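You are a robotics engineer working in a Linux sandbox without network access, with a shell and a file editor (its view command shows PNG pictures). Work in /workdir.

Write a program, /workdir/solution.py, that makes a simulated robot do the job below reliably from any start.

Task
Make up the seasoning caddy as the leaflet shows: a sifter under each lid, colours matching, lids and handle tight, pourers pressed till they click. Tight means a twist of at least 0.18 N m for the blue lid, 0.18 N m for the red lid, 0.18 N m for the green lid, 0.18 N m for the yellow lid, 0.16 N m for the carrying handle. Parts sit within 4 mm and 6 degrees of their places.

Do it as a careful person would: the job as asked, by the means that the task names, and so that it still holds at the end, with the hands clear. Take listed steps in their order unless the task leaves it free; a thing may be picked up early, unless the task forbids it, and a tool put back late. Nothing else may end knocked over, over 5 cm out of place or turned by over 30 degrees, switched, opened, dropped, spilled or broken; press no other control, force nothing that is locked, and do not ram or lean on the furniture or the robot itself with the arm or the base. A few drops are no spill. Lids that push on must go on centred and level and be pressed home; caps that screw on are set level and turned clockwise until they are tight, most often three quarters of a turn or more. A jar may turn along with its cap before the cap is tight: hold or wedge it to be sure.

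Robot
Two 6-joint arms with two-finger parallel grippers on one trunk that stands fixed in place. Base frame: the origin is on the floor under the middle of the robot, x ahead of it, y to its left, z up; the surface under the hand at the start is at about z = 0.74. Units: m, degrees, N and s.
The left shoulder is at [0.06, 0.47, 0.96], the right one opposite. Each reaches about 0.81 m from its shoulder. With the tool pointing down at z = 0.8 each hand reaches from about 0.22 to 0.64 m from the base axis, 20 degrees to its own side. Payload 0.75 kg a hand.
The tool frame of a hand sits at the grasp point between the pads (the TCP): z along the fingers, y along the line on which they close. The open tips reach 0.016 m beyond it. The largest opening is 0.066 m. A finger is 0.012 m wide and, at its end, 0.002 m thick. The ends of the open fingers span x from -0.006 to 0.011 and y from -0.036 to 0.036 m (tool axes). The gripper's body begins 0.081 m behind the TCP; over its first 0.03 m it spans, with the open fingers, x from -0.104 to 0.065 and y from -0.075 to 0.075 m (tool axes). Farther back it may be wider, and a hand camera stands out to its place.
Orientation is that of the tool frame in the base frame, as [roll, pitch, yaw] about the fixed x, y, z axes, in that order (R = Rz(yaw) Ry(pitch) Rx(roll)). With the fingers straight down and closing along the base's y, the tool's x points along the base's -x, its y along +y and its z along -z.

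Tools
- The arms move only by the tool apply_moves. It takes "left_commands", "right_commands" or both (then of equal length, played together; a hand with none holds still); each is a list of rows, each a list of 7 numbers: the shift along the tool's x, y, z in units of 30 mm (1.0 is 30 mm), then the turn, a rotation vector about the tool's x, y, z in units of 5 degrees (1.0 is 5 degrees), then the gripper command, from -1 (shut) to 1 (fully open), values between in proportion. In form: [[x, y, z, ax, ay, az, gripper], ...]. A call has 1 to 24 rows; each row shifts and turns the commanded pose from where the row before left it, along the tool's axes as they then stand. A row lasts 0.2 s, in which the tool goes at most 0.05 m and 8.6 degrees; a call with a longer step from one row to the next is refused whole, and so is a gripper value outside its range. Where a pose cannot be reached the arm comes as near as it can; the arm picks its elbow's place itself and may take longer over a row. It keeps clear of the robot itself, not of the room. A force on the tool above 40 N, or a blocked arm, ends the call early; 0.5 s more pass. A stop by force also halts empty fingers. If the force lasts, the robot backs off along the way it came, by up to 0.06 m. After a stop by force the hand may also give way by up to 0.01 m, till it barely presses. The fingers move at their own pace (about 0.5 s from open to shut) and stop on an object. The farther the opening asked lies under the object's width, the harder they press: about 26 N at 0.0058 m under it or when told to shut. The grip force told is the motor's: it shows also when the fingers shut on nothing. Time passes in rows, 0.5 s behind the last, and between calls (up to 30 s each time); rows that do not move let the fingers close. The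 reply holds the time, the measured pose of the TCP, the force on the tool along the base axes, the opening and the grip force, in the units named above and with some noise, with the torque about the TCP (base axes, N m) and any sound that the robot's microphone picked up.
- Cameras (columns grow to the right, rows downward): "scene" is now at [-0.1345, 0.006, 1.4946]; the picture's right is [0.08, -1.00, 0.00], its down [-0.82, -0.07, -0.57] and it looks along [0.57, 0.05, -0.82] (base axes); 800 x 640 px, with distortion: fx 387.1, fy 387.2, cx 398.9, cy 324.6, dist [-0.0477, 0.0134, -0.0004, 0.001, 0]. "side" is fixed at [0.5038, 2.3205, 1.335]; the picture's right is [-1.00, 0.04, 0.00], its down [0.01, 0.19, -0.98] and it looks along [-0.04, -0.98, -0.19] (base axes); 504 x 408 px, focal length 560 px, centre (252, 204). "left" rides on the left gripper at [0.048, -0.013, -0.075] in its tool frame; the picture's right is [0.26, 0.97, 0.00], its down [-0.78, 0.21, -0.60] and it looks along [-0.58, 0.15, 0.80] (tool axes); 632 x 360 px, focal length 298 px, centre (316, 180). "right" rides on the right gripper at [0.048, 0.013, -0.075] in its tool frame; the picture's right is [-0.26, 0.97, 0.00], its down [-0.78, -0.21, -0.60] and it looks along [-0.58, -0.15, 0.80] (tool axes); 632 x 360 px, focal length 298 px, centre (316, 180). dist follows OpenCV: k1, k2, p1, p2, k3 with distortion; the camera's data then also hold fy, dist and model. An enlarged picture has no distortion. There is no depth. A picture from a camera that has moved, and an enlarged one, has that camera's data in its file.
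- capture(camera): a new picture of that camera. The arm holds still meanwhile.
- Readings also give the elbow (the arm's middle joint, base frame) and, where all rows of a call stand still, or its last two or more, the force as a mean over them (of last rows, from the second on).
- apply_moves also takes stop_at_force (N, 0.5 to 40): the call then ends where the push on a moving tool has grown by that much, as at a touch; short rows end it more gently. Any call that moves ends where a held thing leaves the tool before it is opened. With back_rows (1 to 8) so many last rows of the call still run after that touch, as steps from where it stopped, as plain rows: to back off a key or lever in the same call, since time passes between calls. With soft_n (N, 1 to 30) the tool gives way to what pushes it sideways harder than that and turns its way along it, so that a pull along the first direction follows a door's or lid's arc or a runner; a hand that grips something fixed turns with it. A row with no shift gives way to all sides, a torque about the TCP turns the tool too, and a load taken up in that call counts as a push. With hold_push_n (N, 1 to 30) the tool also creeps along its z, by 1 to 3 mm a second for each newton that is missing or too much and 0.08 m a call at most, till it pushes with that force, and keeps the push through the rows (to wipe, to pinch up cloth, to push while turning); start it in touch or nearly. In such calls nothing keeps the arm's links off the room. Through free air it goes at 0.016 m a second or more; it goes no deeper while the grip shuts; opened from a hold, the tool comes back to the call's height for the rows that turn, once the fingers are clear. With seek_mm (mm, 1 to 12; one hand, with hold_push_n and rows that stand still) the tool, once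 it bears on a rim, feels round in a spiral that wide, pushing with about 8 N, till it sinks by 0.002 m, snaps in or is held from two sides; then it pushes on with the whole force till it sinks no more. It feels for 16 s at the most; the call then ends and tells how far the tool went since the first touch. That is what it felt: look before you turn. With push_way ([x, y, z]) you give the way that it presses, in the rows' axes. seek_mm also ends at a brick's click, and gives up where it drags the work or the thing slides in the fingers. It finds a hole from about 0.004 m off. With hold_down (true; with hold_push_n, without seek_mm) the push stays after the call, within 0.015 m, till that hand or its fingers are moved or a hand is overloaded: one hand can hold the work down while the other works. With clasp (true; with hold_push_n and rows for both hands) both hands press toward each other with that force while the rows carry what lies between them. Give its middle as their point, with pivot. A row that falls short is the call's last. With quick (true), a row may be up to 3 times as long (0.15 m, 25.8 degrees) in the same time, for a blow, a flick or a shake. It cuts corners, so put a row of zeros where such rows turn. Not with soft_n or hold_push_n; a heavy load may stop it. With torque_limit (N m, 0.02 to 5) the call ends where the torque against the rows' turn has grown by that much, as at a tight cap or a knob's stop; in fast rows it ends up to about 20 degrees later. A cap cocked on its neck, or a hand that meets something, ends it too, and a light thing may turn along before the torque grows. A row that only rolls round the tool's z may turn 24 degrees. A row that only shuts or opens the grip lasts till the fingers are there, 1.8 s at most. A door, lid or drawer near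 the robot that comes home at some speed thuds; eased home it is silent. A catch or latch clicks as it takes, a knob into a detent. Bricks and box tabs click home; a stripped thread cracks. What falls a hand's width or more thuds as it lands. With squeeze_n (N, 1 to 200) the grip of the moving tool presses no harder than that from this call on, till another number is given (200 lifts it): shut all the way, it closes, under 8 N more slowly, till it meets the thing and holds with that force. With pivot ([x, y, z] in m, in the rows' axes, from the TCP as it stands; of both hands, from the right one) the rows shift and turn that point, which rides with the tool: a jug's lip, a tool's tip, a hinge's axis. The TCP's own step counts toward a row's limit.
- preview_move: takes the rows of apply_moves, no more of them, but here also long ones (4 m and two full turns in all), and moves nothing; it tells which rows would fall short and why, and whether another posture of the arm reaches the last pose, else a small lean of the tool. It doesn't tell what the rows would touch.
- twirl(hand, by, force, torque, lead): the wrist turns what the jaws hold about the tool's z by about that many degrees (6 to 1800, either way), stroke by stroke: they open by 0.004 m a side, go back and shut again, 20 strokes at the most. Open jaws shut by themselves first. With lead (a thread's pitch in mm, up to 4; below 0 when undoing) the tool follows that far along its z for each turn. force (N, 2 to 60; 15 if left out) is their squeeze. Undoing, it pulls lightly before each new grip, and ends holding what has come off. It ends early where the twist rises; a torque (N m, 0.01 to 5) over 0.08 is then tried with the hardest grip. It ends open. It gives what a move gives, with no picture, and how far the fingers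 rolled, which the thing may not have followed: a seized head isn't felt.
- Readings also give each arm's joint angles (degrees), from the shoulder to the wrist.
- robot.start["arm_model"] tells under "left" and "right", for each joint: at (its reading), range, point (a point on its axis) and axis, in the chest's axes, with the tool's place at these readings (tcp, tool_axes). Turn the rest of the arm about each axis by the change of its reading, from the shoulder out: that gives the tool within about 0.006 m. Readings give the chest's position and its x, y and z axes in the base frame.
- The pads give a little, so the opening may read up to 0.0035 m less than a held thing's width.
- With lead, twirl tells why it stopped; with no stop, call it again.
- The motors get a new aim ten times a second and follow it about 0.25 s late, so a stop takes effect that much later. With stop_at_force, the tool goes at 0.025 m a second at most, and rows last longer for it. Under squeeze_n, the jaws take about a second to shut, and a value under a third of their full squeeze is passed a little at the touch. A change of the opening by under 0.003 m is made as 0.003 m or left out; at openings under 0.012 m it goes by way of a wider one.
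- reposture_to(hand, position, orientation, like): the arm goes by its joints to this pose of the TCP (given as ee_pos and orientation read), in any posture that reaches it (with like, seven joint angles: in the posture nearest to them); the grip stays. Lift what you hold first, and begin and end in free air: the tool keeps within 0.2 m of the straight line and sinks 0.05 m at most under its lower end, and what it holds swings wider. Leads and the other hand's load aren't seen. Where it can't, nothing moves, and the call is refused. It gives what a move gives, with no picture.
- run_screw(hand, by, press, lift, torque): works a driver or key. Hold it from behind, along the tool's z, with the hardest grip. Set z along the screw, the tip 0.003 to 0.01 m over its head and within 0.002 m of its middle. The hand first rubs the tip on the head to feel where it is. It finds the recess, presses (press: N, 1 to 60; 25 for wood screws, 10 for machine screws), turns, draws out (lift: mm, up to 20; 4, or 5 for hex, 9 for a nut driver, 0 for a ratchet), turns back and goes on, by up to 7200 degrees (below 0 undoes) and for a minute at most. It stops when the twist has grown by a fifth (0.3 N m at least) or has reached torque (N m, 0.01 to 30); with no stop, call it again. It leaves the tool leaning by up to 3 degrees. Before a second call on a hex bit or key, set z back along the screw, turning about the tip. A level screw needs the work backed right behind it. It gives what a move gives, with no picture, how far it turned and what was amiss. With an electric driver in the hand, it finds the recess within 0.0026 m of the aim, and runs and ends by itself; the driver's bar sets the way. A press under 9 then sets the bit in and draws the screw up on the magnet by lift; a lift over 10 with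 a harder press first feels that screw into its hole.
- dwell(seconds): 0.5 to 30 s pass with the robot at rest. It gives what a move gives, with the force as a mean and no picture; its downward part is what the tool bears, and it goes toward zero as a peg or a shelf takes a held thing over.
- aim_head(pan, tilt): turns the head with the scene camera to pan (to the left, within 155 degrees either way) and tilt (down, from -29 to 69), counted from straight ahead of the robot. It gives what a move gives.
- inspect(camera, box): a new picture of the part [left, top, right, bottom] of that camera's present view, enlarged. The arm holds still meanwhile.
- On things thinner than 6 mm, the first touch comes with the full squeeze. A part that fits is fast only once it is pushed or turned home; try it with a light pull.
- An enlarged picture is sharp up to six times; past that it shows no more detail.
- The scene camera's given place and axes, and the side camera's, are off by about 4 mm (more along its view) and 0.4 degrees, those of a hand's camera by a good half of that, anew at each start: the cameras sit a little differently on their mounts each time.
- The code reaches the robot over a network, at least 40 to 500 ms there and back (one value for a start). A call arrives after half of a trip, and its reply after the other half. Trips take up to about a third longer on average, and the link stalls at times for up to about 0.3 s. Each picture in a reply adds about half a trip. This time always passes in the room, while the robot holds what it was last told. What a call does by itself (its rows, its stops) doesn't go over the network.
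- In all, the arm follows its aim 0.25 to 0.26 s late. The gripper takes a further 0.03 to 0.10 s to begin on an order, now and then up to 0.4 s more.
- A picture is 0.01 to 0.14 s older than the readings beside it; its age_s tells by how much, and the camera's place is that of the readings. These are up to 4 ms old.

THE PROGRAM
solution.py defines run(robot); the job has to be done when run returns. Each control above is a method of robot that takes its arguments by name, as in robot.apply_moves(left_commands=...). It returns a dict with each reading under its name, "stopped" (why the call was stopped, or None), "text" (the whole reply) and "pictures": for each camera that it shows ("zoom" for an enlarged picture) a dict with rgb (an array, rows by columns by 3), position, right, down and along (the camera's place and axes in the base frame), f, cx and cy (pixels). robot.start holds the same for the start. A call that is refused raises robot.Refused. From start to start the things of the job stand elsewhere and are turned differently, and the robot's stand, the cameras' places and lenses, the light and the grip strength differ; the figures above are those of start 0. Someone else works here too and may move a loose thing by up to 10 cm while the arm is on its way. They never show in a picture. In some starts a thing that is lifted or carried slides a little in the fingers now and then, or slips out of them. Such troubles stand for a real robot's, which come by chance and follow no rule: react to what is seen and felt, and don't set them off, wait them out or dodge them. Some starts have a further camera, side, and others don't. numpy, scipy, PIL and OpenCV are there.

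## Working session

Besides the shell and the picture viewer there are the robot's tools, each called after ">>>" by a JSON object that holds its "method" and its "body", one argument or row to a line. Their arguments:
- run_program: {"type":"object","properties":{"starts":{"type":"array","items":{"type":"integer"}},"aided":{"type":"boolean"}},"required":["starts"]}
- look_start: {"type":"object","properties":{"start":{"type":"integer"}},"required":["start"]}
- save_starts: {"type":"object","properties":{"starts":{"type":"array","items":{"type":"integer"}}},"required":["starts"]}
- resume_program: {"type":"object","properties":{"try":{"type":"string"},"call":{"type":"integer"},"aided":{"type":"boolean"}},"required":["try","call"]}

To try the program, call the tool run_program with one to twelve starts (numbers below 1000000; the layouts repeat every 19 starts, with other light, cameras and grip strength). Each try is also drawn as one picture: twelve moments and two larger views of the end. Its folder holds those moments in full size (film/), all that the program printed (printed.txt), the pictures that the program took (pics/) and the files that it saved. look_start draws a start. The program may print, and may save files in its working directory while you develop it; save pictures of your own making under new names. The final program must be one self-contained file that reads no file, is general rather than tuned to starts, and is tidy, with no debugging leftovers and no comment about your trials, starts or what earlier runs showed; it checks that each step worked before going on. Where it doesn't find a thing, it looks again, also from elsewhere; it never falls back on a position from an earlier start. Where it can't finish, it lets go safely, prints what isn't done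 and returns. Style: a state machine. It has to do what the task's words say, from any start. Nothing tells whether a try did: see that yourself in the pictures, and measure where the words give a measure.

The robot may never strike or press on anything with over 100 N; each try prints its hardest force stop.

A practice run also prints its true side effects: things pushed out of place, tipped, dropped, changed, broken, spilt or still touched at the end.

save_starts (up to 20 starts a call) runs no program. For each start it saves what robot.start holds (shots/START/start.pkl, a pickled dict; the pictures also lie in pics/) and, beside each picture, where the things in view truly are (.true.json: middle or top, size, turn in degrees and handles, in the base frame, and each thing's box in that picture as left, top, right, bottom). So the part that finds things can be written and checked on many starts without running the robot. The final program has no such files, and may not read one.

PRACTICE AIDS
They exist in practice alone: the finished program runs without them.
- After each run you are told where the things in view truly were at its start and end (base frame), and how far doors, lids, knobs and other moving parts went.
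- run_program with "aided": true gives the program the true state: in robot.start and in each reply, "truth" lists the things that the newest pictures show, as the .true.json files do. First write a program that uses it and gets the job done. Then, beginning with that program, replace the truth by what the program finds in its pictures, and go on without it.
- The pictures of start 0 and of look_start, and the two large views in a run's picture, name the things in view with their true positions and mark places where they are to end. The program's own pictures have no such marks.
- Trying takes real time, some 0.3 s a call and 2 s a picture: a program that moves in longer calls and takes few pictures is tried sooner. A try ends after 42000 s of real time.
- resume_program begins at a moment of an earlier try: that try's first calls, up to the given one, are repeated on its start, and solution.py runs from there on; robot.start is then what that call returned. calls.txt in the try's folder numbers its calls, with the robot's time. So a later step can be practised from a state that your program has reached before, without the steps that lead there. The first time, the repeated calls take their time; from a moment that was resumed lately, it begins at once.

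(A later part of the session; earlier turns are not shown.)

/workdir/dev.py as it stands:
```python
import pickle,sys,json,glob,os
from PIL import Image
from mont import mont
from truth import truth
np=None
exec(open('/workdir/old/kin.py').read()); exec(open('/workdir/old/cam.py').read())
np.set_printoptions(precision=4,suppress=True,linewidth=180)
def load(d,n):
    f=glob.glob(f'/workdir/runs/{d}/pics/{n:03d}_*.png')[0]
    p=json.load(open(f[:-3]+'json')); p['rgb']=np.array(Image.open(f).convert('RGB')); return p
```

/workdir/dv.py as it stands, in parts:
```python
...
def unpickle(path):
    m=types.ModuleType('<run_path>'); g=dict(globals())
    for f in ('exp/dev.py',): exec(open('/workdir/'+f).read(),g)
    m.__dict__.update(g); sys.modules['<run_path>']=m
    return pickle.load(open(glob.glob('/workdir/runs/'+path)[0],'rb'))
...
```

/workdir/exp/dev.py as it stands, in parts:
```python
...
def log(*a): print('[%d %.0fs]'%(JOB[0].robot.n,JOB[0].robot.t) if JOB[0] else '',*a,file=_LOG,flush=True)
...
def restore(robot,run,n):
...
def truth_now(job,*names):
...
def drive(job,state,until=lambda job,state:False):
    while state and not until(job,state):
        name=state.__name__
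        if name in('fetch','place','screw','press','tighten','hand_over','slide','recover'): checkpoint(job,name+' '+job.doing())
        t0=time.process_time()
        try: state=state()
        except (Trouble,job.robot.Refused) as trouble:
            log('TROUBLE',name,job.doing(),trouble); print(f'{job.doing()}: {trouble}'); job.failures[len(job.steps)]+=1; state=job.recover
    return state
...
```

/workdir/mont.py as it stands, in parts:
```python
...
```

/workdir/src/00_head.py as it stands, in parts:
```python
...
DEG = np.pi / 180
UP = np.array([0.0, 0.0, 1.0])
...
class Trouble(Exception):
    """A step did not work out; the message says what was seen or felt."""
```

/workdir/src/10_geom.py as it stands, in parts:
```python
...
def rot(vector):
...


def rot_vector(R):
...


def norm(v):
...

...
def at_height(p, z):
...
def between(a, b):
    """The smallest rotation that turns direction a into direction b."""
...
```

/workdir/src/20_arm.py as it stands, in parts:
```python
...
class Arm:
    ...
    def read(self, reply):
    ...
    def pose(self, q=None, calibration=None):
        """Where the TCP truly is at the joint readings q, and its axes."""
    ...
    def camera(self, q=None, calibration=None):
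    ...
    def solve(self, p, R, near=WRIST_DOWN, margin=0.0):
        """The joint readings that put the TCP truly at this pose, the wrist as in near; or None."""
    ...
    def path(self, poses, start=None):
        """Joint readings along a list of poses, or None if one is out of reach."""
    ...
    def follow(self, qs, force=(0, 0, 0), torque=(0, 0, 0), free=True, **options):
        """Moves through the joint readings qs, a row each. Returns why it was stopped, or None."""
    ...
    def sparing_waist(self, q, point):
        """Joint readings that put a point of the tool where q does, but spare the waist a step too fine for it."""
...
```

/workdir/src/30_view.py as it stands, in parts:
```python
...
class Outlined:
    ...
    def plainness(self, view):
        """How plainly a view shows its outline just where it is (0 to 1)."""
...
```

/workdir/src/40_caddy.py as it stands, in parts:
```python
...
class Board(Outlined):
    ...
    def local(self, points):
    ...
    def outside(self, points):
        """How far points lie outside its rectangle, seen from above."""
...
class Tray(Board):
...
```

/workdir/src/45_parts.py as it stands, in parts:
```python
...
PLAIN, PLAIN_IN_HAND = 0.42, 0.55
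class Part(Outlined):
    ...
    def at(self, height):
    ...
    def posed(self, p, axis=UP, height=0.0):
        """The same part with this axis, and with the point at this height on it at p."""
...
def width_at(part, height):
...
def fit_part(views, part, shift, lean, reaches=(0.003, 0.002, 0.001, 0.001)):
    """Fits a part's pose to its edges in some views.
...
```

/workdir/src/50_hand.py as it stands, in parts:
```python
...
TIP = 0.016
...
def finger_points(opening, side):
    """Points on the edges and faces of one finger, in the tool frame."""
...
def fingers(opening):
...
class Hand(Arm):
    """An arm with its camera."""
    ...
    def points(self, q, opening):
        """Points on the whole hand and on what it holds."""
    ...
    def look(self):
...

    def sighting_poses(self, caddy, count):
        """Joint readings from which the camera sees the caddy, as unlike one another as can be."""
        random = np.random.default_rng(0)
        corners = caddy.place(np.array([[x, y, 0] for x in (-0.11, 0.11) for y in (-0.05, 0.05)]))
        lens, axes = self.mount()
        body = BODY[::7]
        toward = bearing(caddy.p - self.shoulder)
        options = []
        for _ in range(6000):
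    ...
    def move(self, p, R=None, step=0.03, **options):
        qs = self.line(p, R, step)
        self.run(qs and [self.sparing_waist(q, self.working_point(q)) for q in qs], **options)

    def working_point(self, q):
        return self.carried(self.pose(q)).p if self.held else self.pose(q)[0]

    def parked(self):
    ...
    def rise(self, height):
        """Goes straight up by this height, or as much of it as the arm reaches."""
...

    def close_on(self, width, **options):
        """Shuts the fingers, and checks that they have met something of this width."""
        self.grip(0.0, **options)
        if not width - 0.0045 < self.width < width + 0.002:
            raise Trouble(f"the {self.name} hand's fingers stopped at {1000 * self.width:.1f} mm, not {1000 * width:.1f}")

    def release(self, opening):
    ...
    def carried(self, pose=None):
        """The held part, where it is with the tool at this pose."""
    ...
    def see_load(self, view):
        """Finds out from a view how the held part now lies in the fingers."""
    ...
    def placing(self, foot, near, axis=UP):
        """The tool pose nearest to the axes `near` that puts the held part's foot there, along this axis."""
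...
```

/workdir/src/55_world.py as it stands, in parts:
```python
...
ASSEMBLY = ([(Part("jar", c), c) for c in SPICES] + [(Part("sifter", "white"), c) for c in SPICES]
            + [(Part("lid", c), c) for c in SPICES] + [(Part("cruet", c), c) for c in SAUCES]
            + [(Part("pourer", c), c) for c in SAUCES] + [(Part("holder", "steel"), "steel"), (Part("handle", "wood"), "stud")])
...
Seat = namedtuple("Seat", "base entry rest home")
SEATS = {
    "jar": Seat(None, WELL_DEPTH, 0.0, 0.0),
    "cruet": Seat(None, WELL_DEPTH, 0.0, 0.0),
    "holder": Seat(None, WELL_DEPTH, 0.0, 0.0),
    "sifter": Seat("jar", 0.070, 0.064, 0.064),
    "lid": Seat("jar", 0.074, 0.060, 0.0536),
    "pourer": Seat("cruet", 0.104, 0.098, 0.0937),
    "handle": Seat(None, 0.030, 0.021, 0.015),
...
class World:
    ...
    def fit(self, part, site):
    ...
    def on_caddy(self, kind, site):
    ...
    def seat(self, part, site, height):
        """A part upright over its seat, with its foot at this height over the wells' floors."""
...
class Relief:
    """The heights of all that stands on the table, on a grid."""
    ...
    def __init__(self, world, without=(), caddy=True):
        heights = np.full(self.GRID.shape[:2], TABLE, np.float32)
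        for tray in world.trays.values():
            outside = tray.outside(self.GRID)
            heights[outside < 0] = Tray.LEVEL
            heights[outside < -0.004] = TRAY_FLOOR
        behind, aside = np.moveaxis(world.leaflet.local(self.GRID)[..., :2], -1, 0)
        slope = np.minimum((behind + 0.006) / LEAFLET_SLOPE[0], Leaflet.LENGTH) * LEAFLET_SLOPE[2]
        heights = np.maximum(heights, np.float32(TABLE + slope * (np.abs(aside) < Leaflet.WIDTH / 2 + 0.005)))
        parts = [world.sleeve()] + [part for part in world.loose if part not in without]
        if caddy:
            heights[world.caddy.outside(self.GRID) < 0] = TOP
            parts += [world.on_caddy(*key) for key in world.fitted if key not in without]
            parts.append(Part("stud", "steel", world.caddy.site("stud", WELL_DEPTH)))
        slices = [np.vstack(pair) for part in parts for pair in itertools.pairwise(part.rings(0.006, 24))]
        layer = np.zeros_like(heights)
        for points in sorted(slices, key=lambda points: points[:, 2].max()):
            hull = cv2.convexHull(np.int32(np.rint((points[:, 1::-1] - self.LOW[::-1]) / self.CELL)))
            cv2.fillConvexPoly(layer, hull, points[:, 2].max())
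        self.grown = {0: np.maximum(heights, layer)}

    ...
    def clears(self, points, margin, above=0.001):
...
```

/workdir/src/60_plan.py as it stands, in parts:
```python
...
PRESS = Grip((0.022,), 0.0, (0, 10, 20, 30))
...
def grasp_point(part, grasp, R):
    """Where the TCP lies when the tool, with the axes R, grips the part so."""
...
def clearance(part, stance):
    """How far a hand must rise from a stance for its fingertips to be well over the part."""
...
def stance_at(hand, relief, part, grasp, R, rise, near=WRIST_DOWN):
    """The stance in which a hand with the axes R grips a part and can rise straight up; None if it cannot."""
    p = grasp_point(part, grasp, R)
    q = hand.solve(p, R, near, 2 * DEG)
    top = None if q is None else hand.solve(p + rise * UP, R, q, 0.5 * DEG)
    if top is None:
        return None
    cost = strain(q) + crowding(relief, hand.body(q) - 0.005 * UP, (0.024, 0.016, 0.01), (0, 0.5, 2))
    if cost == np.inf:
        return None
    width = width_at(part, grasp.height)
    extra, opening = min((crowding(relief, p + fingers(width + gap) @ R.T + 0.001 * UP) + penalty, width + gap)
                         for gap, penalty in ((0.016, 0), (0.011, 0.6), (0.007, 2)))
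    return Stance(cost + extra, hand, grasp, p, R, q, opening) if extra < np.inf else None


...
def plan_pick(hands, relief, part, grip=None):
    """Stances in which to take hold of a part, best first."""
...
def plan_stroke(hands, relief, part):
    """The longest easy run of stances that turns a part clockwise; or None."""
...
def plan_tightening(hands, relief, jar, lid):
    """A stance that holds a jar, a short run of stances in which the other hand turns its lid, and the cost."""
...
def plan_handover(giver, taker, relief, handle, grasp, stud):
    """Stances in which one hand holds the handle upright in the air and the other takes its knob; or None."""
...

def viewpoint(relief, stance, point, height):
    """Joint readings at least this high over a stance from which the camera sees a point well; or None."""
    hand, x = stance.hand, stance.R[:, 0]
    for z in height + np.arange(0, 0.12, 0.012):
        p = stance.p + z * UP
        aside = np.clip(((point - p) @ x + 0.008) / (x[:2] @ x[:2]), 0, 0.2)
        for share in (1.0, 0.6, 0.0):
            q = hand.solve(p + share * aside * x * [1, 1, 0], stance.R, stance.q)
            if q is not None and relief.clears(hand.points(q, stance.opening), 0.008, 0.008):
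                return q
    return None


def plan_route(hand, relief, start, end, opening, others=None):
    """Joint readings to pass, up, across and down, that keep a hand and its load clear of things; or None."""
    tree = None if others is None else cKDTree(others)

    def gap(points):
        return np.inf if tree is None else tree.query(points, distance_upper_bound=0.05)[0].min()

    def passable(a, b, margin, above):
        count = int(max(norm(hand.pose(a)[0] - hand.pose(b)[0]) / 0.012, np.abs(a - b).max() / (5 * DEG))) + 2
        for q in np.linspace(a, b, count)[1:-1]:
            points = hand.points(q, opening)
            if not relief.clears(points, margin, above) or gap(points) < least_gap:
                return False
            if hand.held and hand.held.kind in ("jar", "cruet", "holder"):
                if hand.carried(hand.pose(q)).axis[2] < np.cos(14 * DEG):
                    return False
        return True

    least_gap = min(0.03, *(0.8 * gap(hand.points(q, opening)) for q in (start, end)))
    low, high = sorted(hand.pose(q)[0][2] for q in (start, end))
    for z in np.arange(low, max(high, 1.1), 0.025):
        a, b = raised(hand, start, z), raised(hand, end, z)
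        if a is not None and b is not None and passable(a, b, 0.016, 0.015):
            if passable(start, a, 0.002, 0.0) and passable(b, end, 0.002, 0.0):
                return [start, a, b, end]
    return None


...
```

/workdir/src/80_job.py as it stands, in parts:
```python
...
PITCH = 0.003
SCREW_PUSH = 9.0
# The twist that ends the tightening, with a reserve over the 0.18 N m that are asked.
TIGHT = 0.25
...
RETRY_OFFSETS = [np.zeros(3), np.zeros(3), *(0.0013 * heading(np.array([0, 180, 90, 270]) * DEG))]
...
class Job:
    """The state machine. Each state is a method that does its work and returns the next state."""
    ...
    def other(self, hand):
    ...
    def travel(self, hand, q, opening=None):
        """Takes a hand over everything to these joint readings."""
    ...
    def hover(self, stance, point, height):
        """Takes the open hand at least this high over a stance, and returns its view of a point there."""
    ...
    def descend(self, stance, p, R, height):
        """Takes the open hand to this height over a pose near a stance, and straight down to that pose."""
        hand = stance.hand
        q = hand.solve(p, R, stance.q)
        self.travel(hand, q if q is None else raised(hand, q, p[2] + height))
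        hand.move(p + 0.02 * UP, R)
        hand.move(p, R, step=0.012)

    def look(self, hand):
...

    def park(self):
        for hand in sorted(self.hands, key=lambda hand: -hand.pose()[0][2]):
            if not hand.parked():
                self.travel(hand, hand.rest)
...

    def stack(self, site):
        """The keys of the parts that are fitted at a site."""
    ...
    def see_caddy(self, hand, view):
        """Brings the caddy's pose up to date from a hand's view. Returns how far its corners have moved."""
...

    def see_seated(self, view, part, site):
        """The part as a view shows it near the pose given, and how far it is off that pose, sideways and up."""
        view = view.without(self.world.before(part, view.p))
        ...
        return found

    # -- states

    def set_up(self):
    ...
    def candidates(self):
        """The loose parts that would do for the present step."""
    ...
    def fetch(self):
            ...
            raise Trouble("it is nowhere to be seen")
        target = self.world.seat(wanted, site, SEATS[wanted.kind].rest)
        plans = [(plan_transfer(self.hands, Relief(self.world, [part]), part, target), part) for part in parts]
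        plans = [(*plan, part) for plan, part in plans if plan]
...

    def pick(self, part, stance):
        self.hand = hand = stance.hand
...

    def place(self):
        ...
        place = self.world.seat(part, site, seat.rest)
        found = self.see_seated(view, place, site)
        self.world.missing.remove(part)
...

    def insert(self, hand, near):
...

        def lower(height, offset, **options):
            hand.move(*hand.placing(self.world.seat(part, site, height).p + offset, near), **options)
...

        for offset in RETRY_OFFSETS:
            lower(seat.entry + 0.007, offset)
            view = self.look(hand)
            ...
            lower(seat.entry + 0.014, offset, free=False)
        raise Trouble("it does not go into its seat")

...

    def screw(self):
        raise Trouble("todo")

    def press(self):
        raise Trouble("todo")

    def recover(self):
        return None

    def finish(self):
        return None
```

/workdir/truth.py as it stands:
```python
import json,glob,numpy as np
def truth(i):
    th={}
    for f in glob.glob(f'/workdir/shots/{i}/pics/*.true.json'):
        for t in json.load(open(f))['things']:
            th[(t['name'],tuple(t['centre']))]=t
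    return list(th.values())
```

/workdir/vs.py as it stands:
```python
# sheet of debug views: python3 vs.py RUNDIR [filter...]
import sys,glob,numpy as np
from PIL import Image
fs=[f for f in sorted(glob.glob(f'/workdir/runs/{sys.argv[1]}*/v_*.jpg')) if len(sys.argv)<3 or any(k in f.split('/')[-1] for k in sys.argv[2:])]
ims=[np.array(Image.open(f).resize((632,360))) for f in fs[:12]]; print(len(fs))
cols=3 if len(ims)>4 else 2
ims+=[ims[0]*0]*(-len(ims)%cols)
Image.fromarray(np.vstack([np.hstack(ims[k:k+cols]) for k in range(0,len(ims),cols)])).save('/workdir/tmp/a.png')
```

```bash
cd /workdir && python3 - <<'E'
import re
p='src/80_job.py'; s=open(p).read()
i=s.index('    def screw(self):')
s=s[:i]+'''    def screw(self):
        """Turns a lid or the handle down its thread, stroke by stroke."""
        part, site = self.steps[0]
        home = self.world.caddy.site(site, SEATS[part.kind].home)[2]
        run = plan_stroke(self.hands, Relief(self.world, self.stack(site)), self.world.on_caddy(part.kind, site))
        if run is None:
            raise Trouble("no hand can turn it")
        hand = run[0].hand
        self.park(self.other(hand))
        cap = self.sight_fitted(run[0], part, site)
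        for push in SCREW_PUSHES:
            self.descend(run[0], grasp_point(cap, run[0].grasp, run[0].R), run[0].R, clearance(cap, run[0]))
            turns = max(cap.p[2] - home, 0) / PITCH + (0.4 if part.kind == "lid" else 1.5)
            tight = self.turn(run, cap, turns * 2 * np.pi, home, push, TIGHT if part.kind == "handle" else None)
            self.world.fit(part.posed(at_height(cap.p, home)), site)
            hand.rise(clearance(cap, run[0]))
            cap = self.sight_fitted(run[0], part, site)
            if part.kind == "lid" and cap.p[2] < home + 0.001:
                return self.tighten
            if tight and cap.p[2] < home + 0.0015:
                return self.step_done
        if part.kind == "lid":
            return self.tighten
        raise Trouble("it does not come tight")

    def turn(self, run, cap, angle, home, push, twist):
        """Turns a cap clockwise by an angle, or till it resists with this twist. Returns whether it did."""
        hand, grasp = run[0].hand, run[0].grasp
        stroke = sum(norm(rot_vector(b.R @ a.R.T)) for a, b in itertools.pairwise(run))
        limit = {"torque_limit": twist} if twist else {}
        for left in np.arange(angle, 0, -stroke)[::1]:
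            qs = hand.path([(grasp_point(cap, grasp, stance.R), stance.R) for stance in run], run[0].q)
            if qs is None:
                raise Trouble(f"the {hand.name} hand cannot reach")
            if left < angle:
                hand.run(qs[::-1])
            hand.close_on(width_at(cap, grasp.height))
            stopped = hand.follow(qs, force=-push * UP, free=False, **limit)
            hand.ease()
            hand.release(run[0].opening)
            if stopped and "torque" not in stopped:
                raise Trouble(f"the {hand.name} hand was stopped: {stopped}")
            if stopped:
                return True
            cap = cap.posed(at_height(cap.p, max(cap.p[2] - PITCH * stroke / (2 * np.pi), home)))
        return False

    def tighten(self):
        """One hand holds a jar while the other twists its lid tight."""
        part, site = self.steps[0]
        jar, lid = self.world.on_caddy("jar", site), self.world.on_caddy("lid", site)
        plan = plan_tightening(self.hands, Relief(self.world, self.stack(site)), jar, lid)
        if plan is None:
            raise Trouble("the hands cannot both reach it")
        _, hold, run = plan
        holder, turner = hold.hand, run[0].hand
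        self.park(turner)
        lid = self.sight_fitted(hold, part, site)
        jar = jar.posed(at_height(lid.p, jar.p[2]))
        self.descend(hold, grasp_point(jar, hold.grasp, hold.R), hold.R, clearance(jar, hold))
        holder.close_on(width_at(jar, hold.grasp.height))
        lid = self.sight_fitted(run[0], part, site)
        self.descend(run[0], grasp_point(lid, run[0].grasp, run[0].R), run[0].R, clearance(lid, run[0]))
        home = self.world.caddy.site(site, SEATS["lid"].home)[2]
        tight = self.turn(run, lid, 2 * np.pi * (max(lid.p[2] - home, 0) / PITCH + 0.5), home, 0.0, TIGHT)
        turner.rise(clearance(lid, run[0]))
        lid = self.sight_fitted(run[0], part, site)
        self.park(turner)
        holder.release(hold.opening)
        holder.rise(clearance(jar, hold))
        if not tight or lid.p[2] > home + 0.0015:
            raise Trouble("it does not come tight")
        return self.step_done

    def press(self):
        """Presses a pourer by its collar, with a fingertip on each side of its spout, till it clicks."""
        part, site = self.steps[0]
        options = plan_pick(self.hands, Relief(self.world, self.stack(site)), self.world.on_caddy(part.kind, site), PRESS)
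        if not options:
            raise Trouble("no hand can press it")
        stance = options[0]
        hand = stance.hand
        self.park(self.other(hand))
        pourer = self.sight_fitted(stance, part, site)
        p = grasp_point(pourer, stance.grasp, stance.R) - 0.004 * min(stance.grasp.angle / (15 * DEG), 1) * stance.R[:, 0]
        hand.opening = 0.014
        self.descend(stance, p + 0.004 * UP, stance.R, 0.035)
        q = hand.solve(p, stance.R, stance.q)
        clicked = False
        for push in PRESS_PUSHES:
            stopped = hand.follow([q], force=-push * UP, free=False)
            clicked = "snap" in hand.reply["text"]
            if clicked or stopped:
                break
        hand.move(p + 0.01 * UP, stance.R, free=False)
        hand.rise(0.025)
        if not clicked:
            raise Trouble("it does not click")
        self.world.fit(part.posed(at_height(pourer.p, self.world.caddy.site(site, SEATS["pourer"].home)[2])), site)
        self.sight_fitted(stance, part, site)
        return self.step_done

    def hand_over(self):
        """The hand that holds the handle by its rod stands it up, and the other takes its knob."""
        giver, taker = self.hand, self.other(self.hand)
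        plan = plan_handover(giver, taker, Relief(self.world), giver.held, giver.grasp, self.world.caddy.site("stud"))
        if plan is None:
            raise Trouble("the hands cannot pass it on")
        _, give, take = plan
        self.travel(giver, give.q)
        giver.see_load(self.look(giver))
        handle = giver.carried()
        height = clearance(handle, take)
        view = self.hover(take._replace(p=grasp_point(handle, take.grasp, take.R)), handle.mark, height)
        handle = fit_part([view], handle, 0.003 * np.eye(3), DEG * np.eye(3), (0.005, 0.003, 0.002, 0.001))[0]
        if handle.plainness(view) < PLAIN:
            raise Trouble(f"the {taker.name} camera does not make it out")
        R = between(UP, handle.axis) @ take.R
        self.descend(take, grasp_point(handle, take.grasp, R), R, height)
        taker.take(handle, take.grasp)
        giver.release(give.opening + 0.01)
        p, R = giver.pose()
        giver.move(p - 0.04 * R[:, 2])
        self.park(giver)
        self.hand = taker
        return self.place

    def recover(self):
        return None

    def finish(self):
        return None
'''
s=s.replace('''SCREW_PUSH = 9.0
''','''SCREW_PUSHES = (9.0, 13.0)
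PRESS_PUSHES = (0, 6, 12, 16, 20, 24, 27, 30, 32)
''')
s=s.replace('''    def park(self):
        for hand in sorted(self.hands, key=lambda hand: -hand.pose()[0][2]):''','''    def park(self, *hands):
        for hand in sorted(hands or self.hands, key=lambda hand: -hand.pose()[0][2]):''')
s=s.replace('''    def see_seated(self, view, part, site):
        """The part as a view shows it near the pose given, and how far it is off that pose, sideways and up."""''','''    def see_seated(self, view, part):
        """A part on the caddy as a view shows it, near the pose given."""''')
s=s.replace('found = self.see_seated(view, place, site)','found = self.see_seated(view, place)')
s=s.replace('''    # -- states
''','''    def sight_fitted(self, stance, part, site):
        """Hovers over a stance, and returns a fitted part upright where the hand's camera sees it."""
        part = self.world.on_caddy(part.kind, site)
        view = self.hover(stance, part.mark, part.at(part.height)[2] + 0.026 - (stance.p + TIP * stance.R[:, 2])[2] - stance.grasp.overlap)
        if self.see_caddy(stance.hand, view) > 0.008:
            raise Trouble("the caddy has moved")
        found = self.see_seated(view, self.world.on_caddy(part.kind, site))
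        part = part.posed(found.mark, UP, norm(found.mark - found.p))
        self.world.fit(part, site)
        return part

    # -- states
''')
s=s.replace('''        target = self.world.seat(wanted, site, SEATS[wanted.kind].rest)
        plans =''','''        if wanted.kind == "handle":
            return self.fetch_handle
        target = self.world.seat(wanted, site, SEATS[wanted.kind].rest)
        plans =''')
s=s.replace('''    def pick(self, part, stance):''','''    def fetch_handle(self):
        handle = self.candidates()[0]
        relief, stud = Relief(self.world, [handle]), self.world.caddy.site("stud")
        tried = set()
        for stance in plan_pick(self.hands, relief, handle):
            if (stance.hand, stance.grasp) not in tried:
                tried.add((stance.hand, stance.grasp))
                if plan_handover(stance.hand, self.other(stance.hand), relief, handle, stance.grasp, stud):
                    self.pick(handle, stance)
                    return self.hand_over
        raise Trouble("no hand can bring it")

    def pick(self, part, stance):''')
open(p,'w').write(s)

p='src/55_world.py'; s=open(p).read()
s=s.replace('Seat("cruet", 0.104, 0.098, 0.0937)','Seat("cruet", 0.104, 0.0965, 0.0956)')
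open(p,'w').write(s)

p='src/50_hand.py'; s=open(p).read()
s=s.replace('''    def close_on(self''','''    def ease(self):
        """Stops pushing and twisting, where it stands."""
        self.follow([self.q], free=False)

    def close_on(self''')
s=s.replace('''    def sighting_poses(self''','''    def frames(self, q, point):
        """Whether a point lies well inside the camera's picture at these joint readings."""
        place, axes = self.camera(q)
        ray = (point - place) @ axes
        return bool(np.all(np.abs(ray[:2]) < ray[2] * np.array([0.8, 0.45])))

    def sighting_poses(self''')
open(p,'w').write(s)

p='src/60_plan.py'; s=open(p).read()
i=s.index('def viewpoint'); j=s.index('def plan_route')
s=s[:i]+'''def viewpoint(relief, stance, point, height):
    """Joint readings at least this high over a stance from which the camera sees a point well; or None."""
    hand, lean = stance.hand, rot_vector(between(-UP, stance.R[:, 2]))
    for less, z, share in itertools.product((0, 0.4, 0.8), height + np.arange(0, 0.12, 0.012), (1.0, 0.6, 0.0)):
        p, R = stance.p + z * UP, rot(-less * lean) @ stance.R
        x = R[:, 0]
        aside = np.clip(((point - p) @ x + 0.008) / (x[:2] @ x[:2]), 0, 0.2)
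        q = hand.solve(p + share * aside * x * [1, 1, 0], R, stance.q)
        if q is not None and hand.frames(q, point) and relief.clears(hand.points(q, stance.opening), 0.008, 0.008):
            return q
    return None


'''+s[j:]
open(p,'w').write(s)

p='exp/dev.py'; s=open(p).read()
s=s.replace("if name in('fetch','place','screw','press','tighten','hand_over','slide','recover')","if name in('fetch','place','screw','press','tighten','hand_over','slide','recover','finish')")
open(p,'w').write(s)
E
cat > exp/e23.py <<'E'
VERBOSE=False
_turn0=Job.turn
def _turn(self,run,cap,angle,home,push,twist):
    log('  turn',run[0].hand.name,'tilt %.0f'%(run[0].grasp.angle/DEG),'x%d'%len(run),'open %.0f'%(run[0].opening*1e3),'angle %.0f'%(angle/DEG),'over %.1f'%((cap.p[2]-home)*1e3),push,twist)
    truth_now(self,cap.colour+' lid')
    r=_turn0(self,run,cap,angle,home,push,twist); truth_now(self,cap.colour+' lid'); return r
Job.turn=_turn
_ease0=Hand.ease
def _ease(h):
    log('    stroke end F',h.force,'T',h.torque,'roll %.2f'%(h.torque@h.pose()[1][:,2]),'w %.1f'%(h.width*1e3),h.reply['stopped']); _ease0(h)
Hand.ease=_ease
def run(robot):
    job=restore(robot,'028_start7',63)
    job.steps=[(p,s) for p,s in ASSEMBLY if p.kind in('jar','sifter','lid')]
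    drive(job,job.survey)
E
python3 build.py exp/dev.py exp/e23.py; ls runs/028_start7; grep -n "checkpoint" runs/028_start7/dev.log; python3 - <<'E'
import json,glob
print([t['name'] for t in json.load(open(glob.glob('/workdir/shots/7/pics/*scene.true.json')[0]))] if glob.glob('/workdir/shots/7/pics/*scene.true.json') else glob.glob('/workdir/shots/7/*'))
E
```

```text
calls.txt
ck_50.pkl
ck_63.pkl
ck_65.pkl
dev.log
film
film.png
pics
printed.txt
solution.py
v_0065_refind.jpg
3:[50 100s] checkpoint slide black cruet
7:[63 129s] checkpoint slide black cruet
8:[63 129s] checkpoint fetch black cruet
11:[65 136s] checkpoint recover black cruet
13:[65 136s] checkpoint endTraceback (most recent call last):
  File "<stdin>", line 2, in <module>
TypeError: string indices must be integers, not 'str'
```

>>> {"method": "resume_program", "body": {
  "try": "028_start7",
  "call": 63,
  "aided": true
}}

```text
start 7: the program ran to its end; ended at 400 s after 169 calls; force stops 0; side effects: caddy second is still touched; caddy sifter1 is still touched; picture: runs/032_start7/film.png
truly, at the start (base frame, m): bamboo caddy middle [0.496, 0.026, 0.761], turned 75.0 degrees; salt jar middle [0.535, 0.276, 0.779], turned -168.0 degrees; sifter middle [0.343, -0.161, 0.745], turned -121.0 degrees; chilli jar middle [0.448, 0.425, 0.779], turned -90.0 degrees; sifter middle [0.422, -0.295, 0.749], turned 136.0 degrees; pepper jar middle [0.457, 0.335, 0.779], turned 171.0 degrees; sifter middle [0.645, -0.308, 0.749], turned -98.0 degrees; cumin jar middle [0.538, 0.425, 0.779], turned -90.0 degrees; sifter middle [0.481, -0.249, 0.749], turned -89.0 degrees; soy cruet middle [0.628, 0.34, 0.796], turned -90.0 degrees; vinegar cruet middle [0.608, 0.418,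 0.796], turned -142.0 degrees; toothpick holder middle [0.604, 0.274, 0.774], turned -71.0 degrees; blue lid middle [0.538, -0.215, 0.755], turned -90.0 degrees; red lid middle [0.623, -0.385, 0.755], turned -90.0 degrees; green lid middle [0.525, -0.401, 0.755], turned 106.0 degrees; yellow lid middle [0.56, -0.284, 0.755], turned 12.0 degrees
truly, at the end (base frame, m): bamboo caddy middle [0.43, 0.077, 0.761], turned -4.0 degrees; salt jar middle [0.32, 0.046, 0.787], turned 152.0 degrees; sifter middle [0.394, 0.042, 0.821], turned -111.0 degrees; chilli jar middle [0.393, 0.042, 0.787], turned -140.0 degrees; sifter middle [0.424, -0.295, 0.749], turned 136.0 degrees; pepper jar middle [0.465, 0.036, 0.787], turned 150.0 degrees; sifter middle [0.464, 0.036, 0.821], turned -19.0 degrees; cumin jar middle [0.536, 0.031, 0.787], turned -120.0 degrees; sifter middle [0.321, 0.046, 0.821], turned -61.0 degrees; soy cruet middle [0.628, 0.34, 0.796], turned -90.0 degrees; vinegar cruet middle [0.608, 0.418, 0.796], turned -142.0 degrees; toothpick holder middle [0.604, 0.274, 0.774], turned -71.0 degrees; blue lid middle [0.542, -0.215, 0.755], turned -90.0 degrees; red lid middle [0.627, -0.385, 0.755], turned -90.0 degrees; green lid middle [0.529, -0.401, 0.755], turned 106.0 degrees; yellow lid middle [0.564, -0.284, 0.755], turned 12.0 degrees
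blue jar: done
red jar: done
green jar: done
yellow jar: done
sifter on the blue jar: done
sifter on the red jar: done
sifter on the green jar: done
sifter on the yellow jar: the right hand's fingers stopped at 39.5 mm, not 37.4
```

```bash
cd /workdir && cat runs/032_start7/dev.log | cut -c1-170 | tail -48; python3 vs.py 032 _02
```

```text
[107 196s] checkpoint slide green jar
[107 196s] checkpoint fetch green jar
[109 202s]   refind green jar [0.11 0.09 0.05] turn 0 plain 0.59
[114 209s] checkpoint place green jar
[116 212s]   load green jar shift [-0.06  0.16 -1.55] axis [ 0.25 -0.49 -0.04] plain 0.82 w 44.5 
[118 214s]   load green jar shift [ 0.02  0.02 -0.13] axis [ 0.01 -0.06 -0.  ] plain 0.85 w 44.5 
[124 220s]   seated green jar [ 0.59 -0.3   1.66] [-0.09 -0.04] plain 0.67
[128 228s]   caddy scene True [-0.31 -0.2   0.03] [434.86  77.39  -3.24]
[128 228s] checkpoint slide yellow jar
[128 228s] checkpoint fetch yellow jar
[130 234s]   refind yellow jar [ 0.64 -0.09  0.11] turn 0 plain 0.90
[135 241s] checkpoint place yellow jar
[137 247s]   load yellow jar shift [ 0.31  0.05 -1.28] axis [ 0.11 -0.29 -0.04] plain 0.82 w 44.5 
[139 248s]   load yellow jar shift [-0.05  0.07 -0.16] axis [ 0.1  -0.12 -0.04] plain 0.82 w 44.5 
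[145 255s]   seated yellow jar [-0.26 -1.16  0.68] [ 0.1  -0.06] plain 0.87
[149 264s]   caddy scene True [-0.21 -0.02 -0.06] [434.85  77.36  -3.26]
[149 264s] checkpoint slide sifter on the blue jar
[149 264s] checkpoint fetch sifter on the blue jar
[152 272s]   refind sifter [ 0.55 -0.67 -0.13] turn 0 plain 1.00
[157 278s] checkpoint place sifter on the blue jar
[159 282s]   load sifter shift [-0.9   0.25  0.55] axis [-0.21  0.53  0.04] plain 0.73 w 36.4 
[161 284s]   load sifter shift [-0.01  0.02  0.02] axis [0.   0.16 0.  ] plain 0.71 w 36.4 
[167 290s]   seated sifter [ 0.27 -0.12 -0.57] [0.   0.37] plain 1.00
[171 299s]   caddy scene True [0.26 0.07 0.04] [434.85  77.37  -3.26]
[171 299s] checkpoint slide sifter on the red jar
[171 299s] checkpoint fetch sifter on the red jar
[174 308s]   refind sifter [ 0.12 -0.59 -0.31] turn 0 plain 1.00
[179 314s] checkpoint place sifter on the red jar
[181 319s]   load sifter shift [-0.46  0.14  0.73] axis [-0.25  0.62  0.05] plain 0.71 w 36.2 
[183 320s]   load sifter shift [-0.02  0.02  0.05] axis [ 0.05  0.1  -0.01] plain 0.63 w 36.2 
[183 320s]   caddy hand True [0.26 1.12 0.15] [434.71  77.63  -3.22]
[188 324s]   load sifter shift [-0.13 -0.09  0.29] axis [-0.34 -0.03  0.06] plain 0.71 w 36.2 
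[193 329s]   load sifter shift [ 0.15  0.03 -0.19] axis [-0.56  0.15  0.11] plain 0.71 w 36.2 
[199 335s]   seated sifter [ 0.25  0.9  -0.87] [-0.17  0.48] plain 1.00
[203 344s]   caddy scene True [0.06 0.12 0.01] [434.85  77.37  -3.26]
[203 344s] checkpoint slide sifter on the green jar
[203 344s] checkpoint fetch sifter on the green jar
[206 353s]   refind sifter [ 0.74 -0.04  0.11] turn 0 plain 1.00
[211 359s] checkpoint place sifter on the green jar
[213 364s]   load sifter shift [-0.25  0.19  0.81] axis [ 0.42  1.21 -0.13] plain 0.69 w 36.5 
[215 365s]   load sifter shift [-0.14 -0.05  0.23] axis [ 0.08  0.22 -0.02] plain 0.69 w 36.5 
[221 372s]   seated sifter [-0.38 -0.98 -0.79] [-0.32  0.26] plain 1.00
[225 381s]   caddy scene True [ 0.28  0.2  -0.22] [434.85  77.37  -3.26]
[225 381s] checkpoint slide sifter on the yellow jar
[225 381s] checkpoint fetch sifter on the yellow jar
[228 390s]   refind sifter [ 0.74 -2.03 -0.3 ] turn 0 plain 1.00
[232 400s] TROUBLE fetch sifter on the yellow jar the right hand's fingers stopped at 39.5 mm, not 37.4
[232 400s] checkpoint recover sifter on the yellow jar
5
```

View /workdir/tmp/a.png

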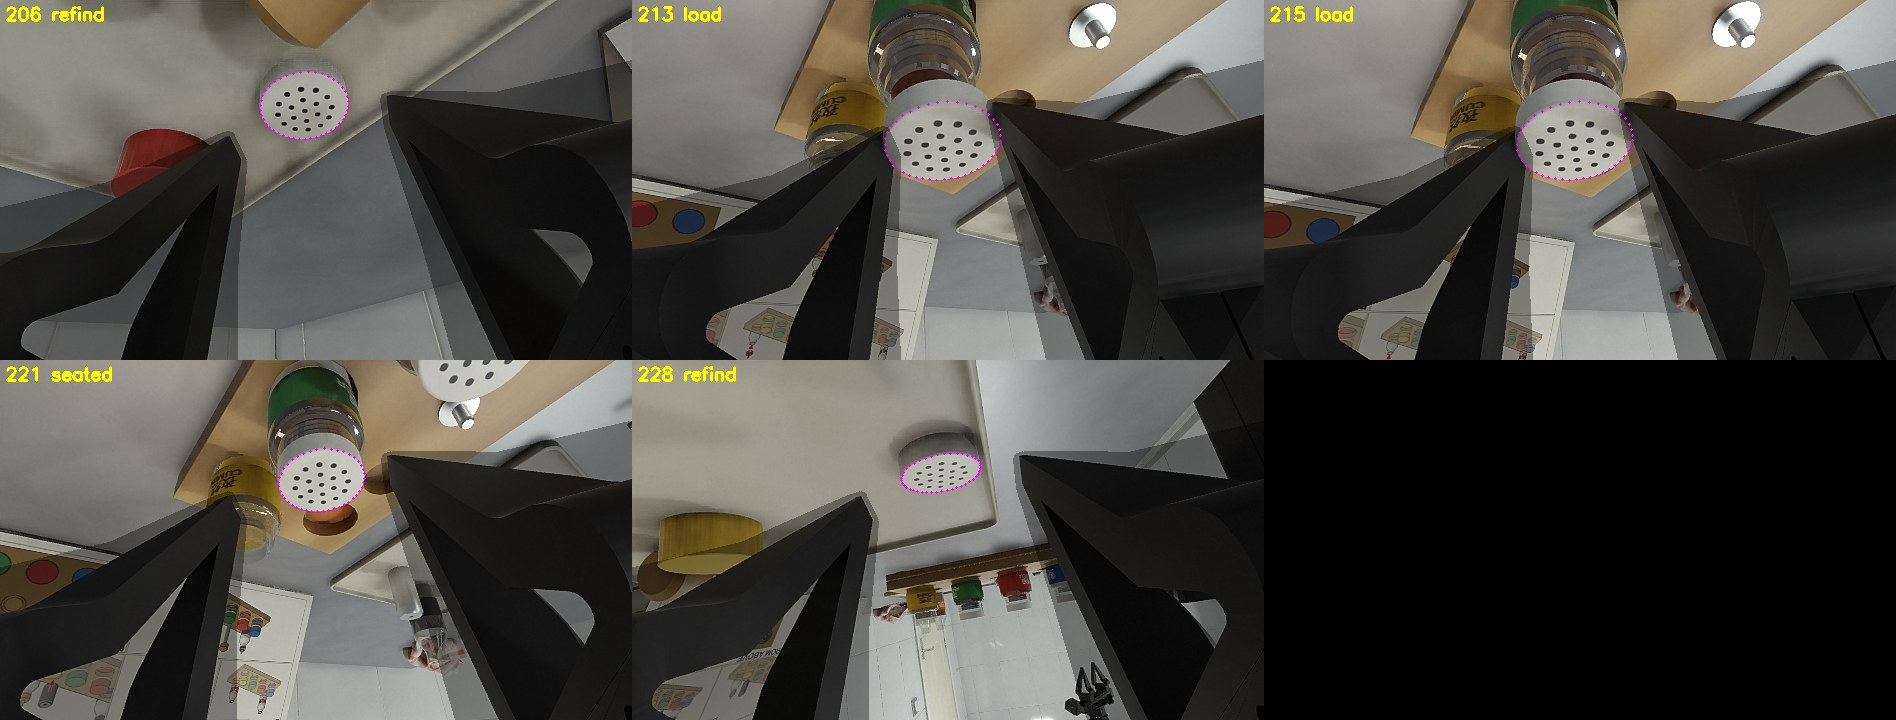

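```bash
cd /workdir && ls runs/032_start7/film; cat > t9.py <<'E'
from dv import *
job=unpickle('032_start7/ck_232.pkl'); w=job.world; h=job.hands[1]
p,R=h.pose(); print(p,R,h.width); t=w.trays['right']; print(t.state, [ (l.kind,l.p) for l in w.loose if l.kind=='sifter'])
for side in (1,-1):
    P=p+finger_points(.0534,side)@R.T; P=P[P[:,2]<.76]; print(side,np.c_[t.local(P)[:,:2],P[:,2],t.outside(P)][np.argsort(P[:,2])][:8])
print(Tray.HALF)
f=open('runs/032_start7/follow.pkl','rb'); L=[]
while True:
    try: L.append(pickle.load(f))
    except EOFError: break
for l in L[-4:]: print(l['n'],l['hand'],h.pose(l['qs'][-1])[0],h.pose(l['q'])[0]-h.pose(l['qs'][-1])[0],l['F'])
E
python3 t9.py; sed -n '/^class Tray/,/^class /p' src/40_caddy.py
```

```text
00_129s.png
01_147s.png
02_163s.png
03_172s.png
04_194s.png
05_216s.png
06_241s.png
07_271s.png
08_306s.png
09_323s.png
10_364s.png
11_400s.png
[ 0.43 -0.3   0.76] [[ 0.   -1.   -0.  ]
 [-0.77 -0.01  0.64]
 [-0.64  0.   -0.77]] 0.0395
[ 0.55 -0.3   0.01] [('sifter', array([ 0.43, -0.29,  0.74]))]
1 [[-0.15  0.    0.74  0.01]
 [-0.15  0.    0.74  0.01]
 [-0.15 -0.    0.75  0.01]
 [-0.15 -0.    0.75  0.01]
 [-0.15  0.01  0.75  0.01]
 [-0.15  0.01  0.75  0.01]
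 [-0.15 -0.    0.75  0.01]
 [-0.15 -0.    0.75  0.01]]
-1 [[-0.09  0.    0.74 -0.05]
 [-0.09  0.    0.74 -0.05]
 [-0.09 -0.    0.75 -0.05]
 [-0.09 -0.    0.75 -0.05]
 [-0.09  0.01  0.75 -0.05]
 [-0.09  0.01  0.75 -0.05]
 [-0.09 -0.    0.75 -0.05]
 [-0.09 -0.    0.75 -0.05]]
[0.14 0.13]
227 right [ 0.43 -0.34  0.79] [-0. -0. -0.] [ 2.6 -0.3  3.8]
229 right [ 0.43 -0.3   0.79] [-0. -0. -0.] [-6.4 -2.   3.3]
230 right [ 0.43 -0.3   0.78] [-0. -0. -0.] [-6.7 -0.7  4.2]
231 right [ 0.43 -0.3   0.76] [0. 0. 0.] [-4.5 -0.7  5.3]
class Tray(Board):
    LEVEL, HALF, COLOUR = 0.751, np.array([0.14, 0.13]), "cream"
    # Its near side shows down to the foot of the wall.
    EDGES = [(point - 0.007 * UP * (inward[0] > 0.5), inward, along) for point, inward, along in rectangle_edges(HALF, 0.014)]


class Leaflet(Board):
```

View /workdir/runs/032_start7/film.png

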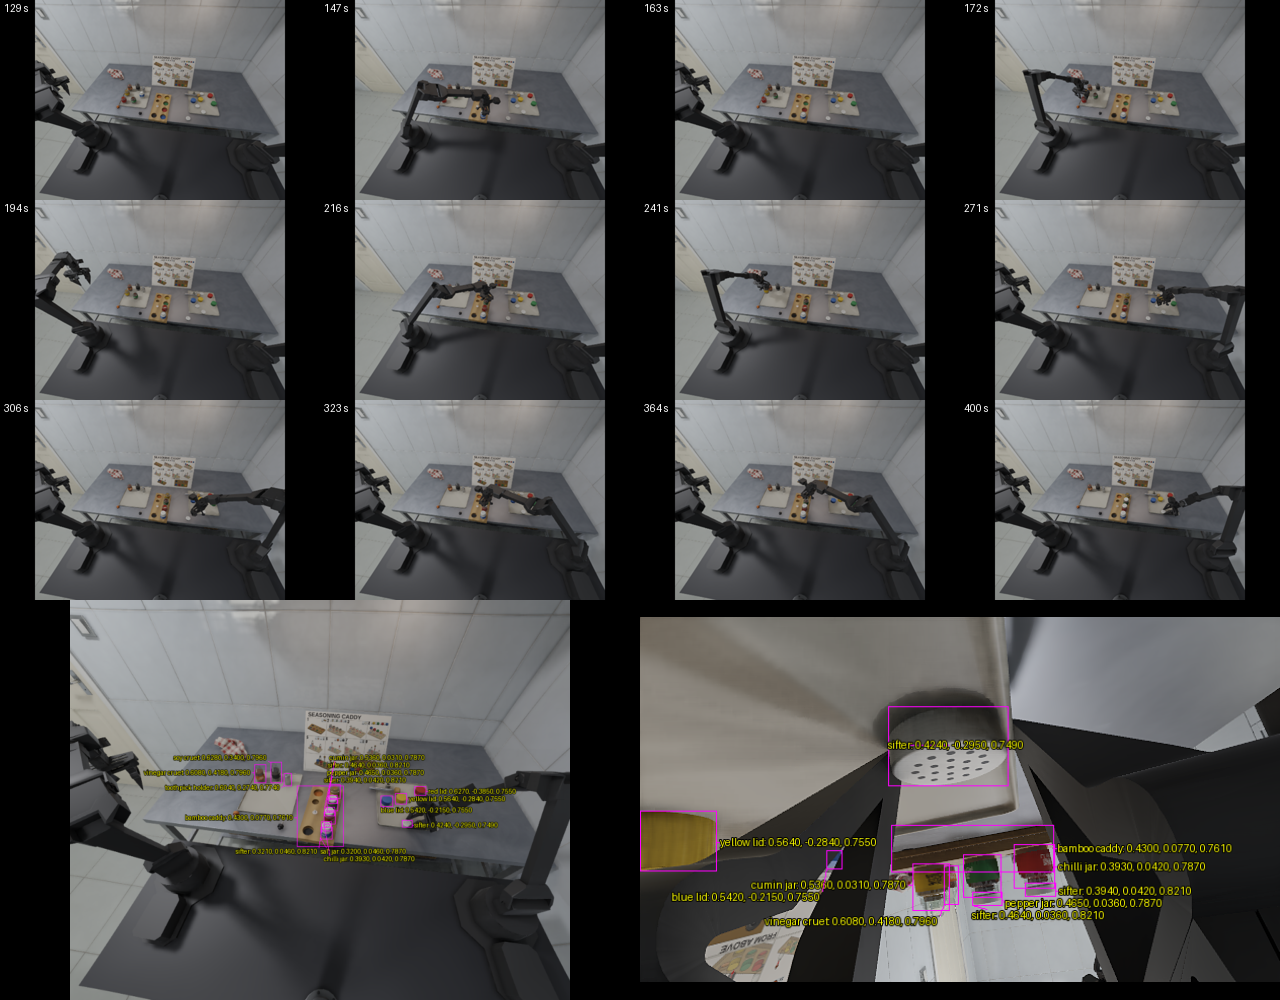

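```bash
cd /workdir && cat >> dv.py <<'E'
def follows(run):
    f=open(glob.glob(f'/workdir/runs/{run}*/follow.pkl')[0],'rb'); L=[]
    while True:
        try: L.append(pickle.load(f))
        except EOFError: return L
E
cat > t9.py <<'E'
from dv import *
job=unpickle('032_start7/ck_232.pkl'); H={h.name:h for h in job.hands}
for l in follows('032'):
    if l['held']=='sifter':
        h=H[l['hand']]; p,R=h.pose(l['qs'][-1]); print(l['n'],'tilt %.0f'%(np.arccos(-R[2,2])/DEG),(p*1e3).round(1),((h.pose(l['q'])[0]-p)*1e3).round(1),l['F'],((l['q']-l['qs'][-1])/DEG).round(2),l['free'])
E
python3 t9.py
```

```text
157 tilt 10 [ 487.1 -249.6  800.8] [-0.9 -0.3 -0.4] [ 0.6  0.4 -4.6] [ 0.02 -0.12  0.33  0.   -0.29  0.09] True
158 tilt 10 [324.3  43.9 854.9] [-0.4 -0.2 -0.1] [ -5.5 -13.2   0.2] [-0.02 -0.07  0.15  0.16 -0.08  0.08] True
160 tilt 10 [323.5  43.4 846.2] [0.7 1.3 0.9] [1.4 1.3 3.8] [-0.01  0.25 -0.65  0.02  0.33  0.03] True
162 tilt 10 [323.7  43.3 842.2] [-0.3  1.8  1.6] [1.9 5.2 1.7] [ 0.01 -0.03 -0.23  0.31 -0.09  0.03] True
163 tilt 10 [323.7  43.3 830.2] [1.5 1.6 5.9] [-1.5 -4.9  5.6] [-0.05 -0.5  -0.15 -0.04 -0.07 -0.01] False
179 tilt 10 [ 349.1 -161.8  798.8] [-0.5  0.2  0.4] [-1.3 -0.4 -5.9] [ 0.   -0.11  0.12  0.25 -0.12 -0.2 ] True
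180 tilt 10 [397.7  40.8 857. ] [1.  1.3 0.5] [0.5 0.4 0.4] [-0.06  0.2  -0.45  0.15 -0.07 -0.08] True
182 tilt 10 [397.   39.3 848.4] [-0.9 -1.2 -4.6] [11.8 17.3 -2. ] [ 0.01  0.06  0.74 -0.   -0.48 -0.06] True
184 tilt 10 [397.4  40.3 844.4] [-0.3 -0.5  2.5] [ -9.3 -15.6  -0.4] [-0.02 -0.31  0.13  0.06  0.18 -0.08] True
185 tilt 10 [397.4  40.3 832.5] [0.7 1.6 7.8] [0.5 1.9 9.1] [-0.04 -0.41 -0.64  0.2   0.54  0.07] False
186 tilt 10 [397.5  40.3 855.5] [-0.7  0.4 -3.2] [-0.2  1.  -4.3] [ 0.01  0.61 -0.62  0.18  0.41  0.01] False
187 tilt 10 [397.4  40.3 848.5] [0.5 1.2 2.6] [ 8.9 14.1 -1. ] [-0.02  0.18 -0.82  0.12  0.5  -0.  ] True
189 tilt 11 [397.   40.1 844.8] [ 0.4  0.1 -2.3] [ 8.8 14.5 -1.8] [-0.05  0.47 -0.5   0.06  0.24  0.02] True
190 tilt 11 [397.   40.  832.8] [0.9 1.6 6.3] [0.6 0.3 6.8] [-0.    0.06 -1.3   0.02  1.04  0.13] False
191 tilt 11 [397.   40.  855.8] [-0.4  0.4 -1.1] [ 5.1  9.  -3.7] [ 0.01  0.31 -0.41  0.12  0.28  0.09] False
192 tilt 11 [398.2  40.1 848.7] [0.5 0.8 3.7] [1.3 2.2 4. ] [-0.01 -0.14 -0.41  0.03  0.27 -0.  ] True
194 tilt 11 [398.   39.7 844.5] [ 0.2  0.1 -1.2] [ 9.9 16.9 -1.4] [ 0.    0.47 -0.72 -0.03  0.56 -0.04] True
195 tilt 11 [397.9  39.7 832.5] [0.3 1.8 5.8] [-0.5 -0.3  7.5] [ 0.08 -0.29 -0.51 -0.03  0.31  0.07] False
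211 tilt 20 [ 650.4 -306.3  802.1] [-0.9  0.3 -4.3] [ 0.   0.7 -4.7] [ 0.    0.51 -0.22  0.23  0.12 -0.42] True
212 tilt 20 [467.9  35.3 856. ] [-2.4  1.3 -1.8] [-2.9 -3.8  1.7] [ 0.27  0.19 -0.09 -0.12  0.12  0.31] True
214 tilt 19 [467.6  34.  847.7] [ 1.9 -0.6  1.9] [ 9.9 13.4 -0.5] [-0.12 -0.14 -0.02 -0.15 -0.1   0.23] True
216 tilt 19 [467.3  33.3 843.9] [-0.4 -0.9 -2.7] [3.4 4.1 3.4] [-0.   -0.2   0.89 -0.09 -0.66  0.12] True
217 tilt 19 [467.3  33.3 831.9] [0.4 0.1 3.6] [ -9.5 -12.9   4.1] [ 0.   -0.36  0.06 -0.1   0.08  0.15] False
```

```bash
cd /workdir && python3 - <<'E'
p='src/60_plan.py'; s=open(p).read()
s=s.replace('''    if cost == np.inf:
        return None
    width = width_at(part, grasp.height)
''','''    width = width_at(part, grasp.height)
    if cost == np.inf or not relief.clears(p + fingers(width + 0.006) @ R.T + 0.001 * UP, 0.0):
        return None
''')
open(p,'w').write(s)
p='src/55_world.py'; s=open(p).read()
s=s.replace("heights[outside < 0] = Tray.LEVEL","heights[outside < 0.002] = Tray.LEVEL")
open(p,'w').write(s)
p='src/50_hand.py'; s=open(p).read()
s=s.replace('''    def working_point(self, q):
        return self.carried(self.pose(q)).p if self.held else self.pose(q)[0]
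''','''    def settle(self, p, R):
        """Moves to a pose near by, and again while the joints come to rest too far from it."""
        for slack in (1.0, 1.2, 1.5, 2.0, 2.0):
            self.move(p, R, step=0.012)
            off = self.working_point(self.pose()) - self.working_point((p, R))
            if norm(off[:2]) < 0.0008 * slack and abs(off[2]) < 0.0015 * slack:
                break

    def working_point(self, pose):
        return self.carried(pose).p if self.held else pose[0]
''')
s=s.replace("self.sparing_waist(q, self.working_point(q))","self.sparing_waist(q, self.working_point(self.pose(q)))")
open(p,'w').write(s)
p='src/80_job.py'; s=open(p).read()
s=s.replace("        hand.move(p, R, step=0.012)\n","        hand.settle(p, R)\n")
i=s.index('        def lower(height'); j=s.index('        raise Trouble("it does not go into its seat")')
s=s[:i]+'''        def pose(height):
            return hand.placing(self.world.seat(part, site, height).p + offset, near)

        for offset in RETRY_OFFSETS:
            hand.move(*pose(seat.entry + 0.008))
            view = self.look(hand)
            hand.see_load(view)
            self.see_caddy(hand, view)
            hand.settle(*pose(seat.entry + 0.004))
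            hand.move(*pose(seat.rest - 0.002), step=0.005, free=False)
            for push in SEATING_PUSHES:
                if hand.carried().p[2] < self.world.caddy.site(site, seat.rest + 0.0025)[2]:
                    return hand.ease()
                hand.run([hand.solve(*pose(seat.rest - 0.002), hand.q)], force=-push * UP, free=False)
            hand.move(*pose(seat.entry + 0.014), free=False)
'''+s[j:]
s=s.replace('''            for push in SEATING_PUSHES:
                if hand.carried().p[2] < self.world.caddy.site(site, seat.rest + 0.0025)[2]:
                    return hand.ease()
                hand.run([hand.solve(*pose(seat.rest - 0.002), hand.q)], force=-push * UP, free=False)
''','''            if is_down():
                return
            hand.move(*pose(seat.rest - 0.002), force=-SEATING_PUSH * UP, free=False)
            if is_down():
                return hand.ease()
''')
s=s.replace('''        for offset in RETRY_OFFSETS:
            hand.move(*pose''','''        def is_down():
            return hand.carried().p[2] < self.world.caddy.site(site, seat.rest + 0.0025)[2]

        for offset in RETRY_OFFSETS:
            hand.move(*pose''')
s=s.replace('SCREW_PUSHES =','SEATING_PUSH = 4.0\nSCREW_PUSHES =')
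open(p,'w').write(s)
E
sed -i "s/restore(robot,'028_start7',63)/restore(robot,'032_start7',225)/; /job.steps=/d; s/drive(job,job.survey)/drive(job,job.fetch)/; s/VERBOSE=False/VERBOSE=True/" exp/e23.py; python3 build.py exp/dev.py exp/e23.py; head -3 runs/032_start7/calls.txt; tail -2 runs/032_start7/calls.txt
```

```text
1 3.0 s reposture_to
2 5.9 s reposture_to
3 7.2 s aim_head
231 394.1 s apply_moves
232 399.7 s apply_moves
```

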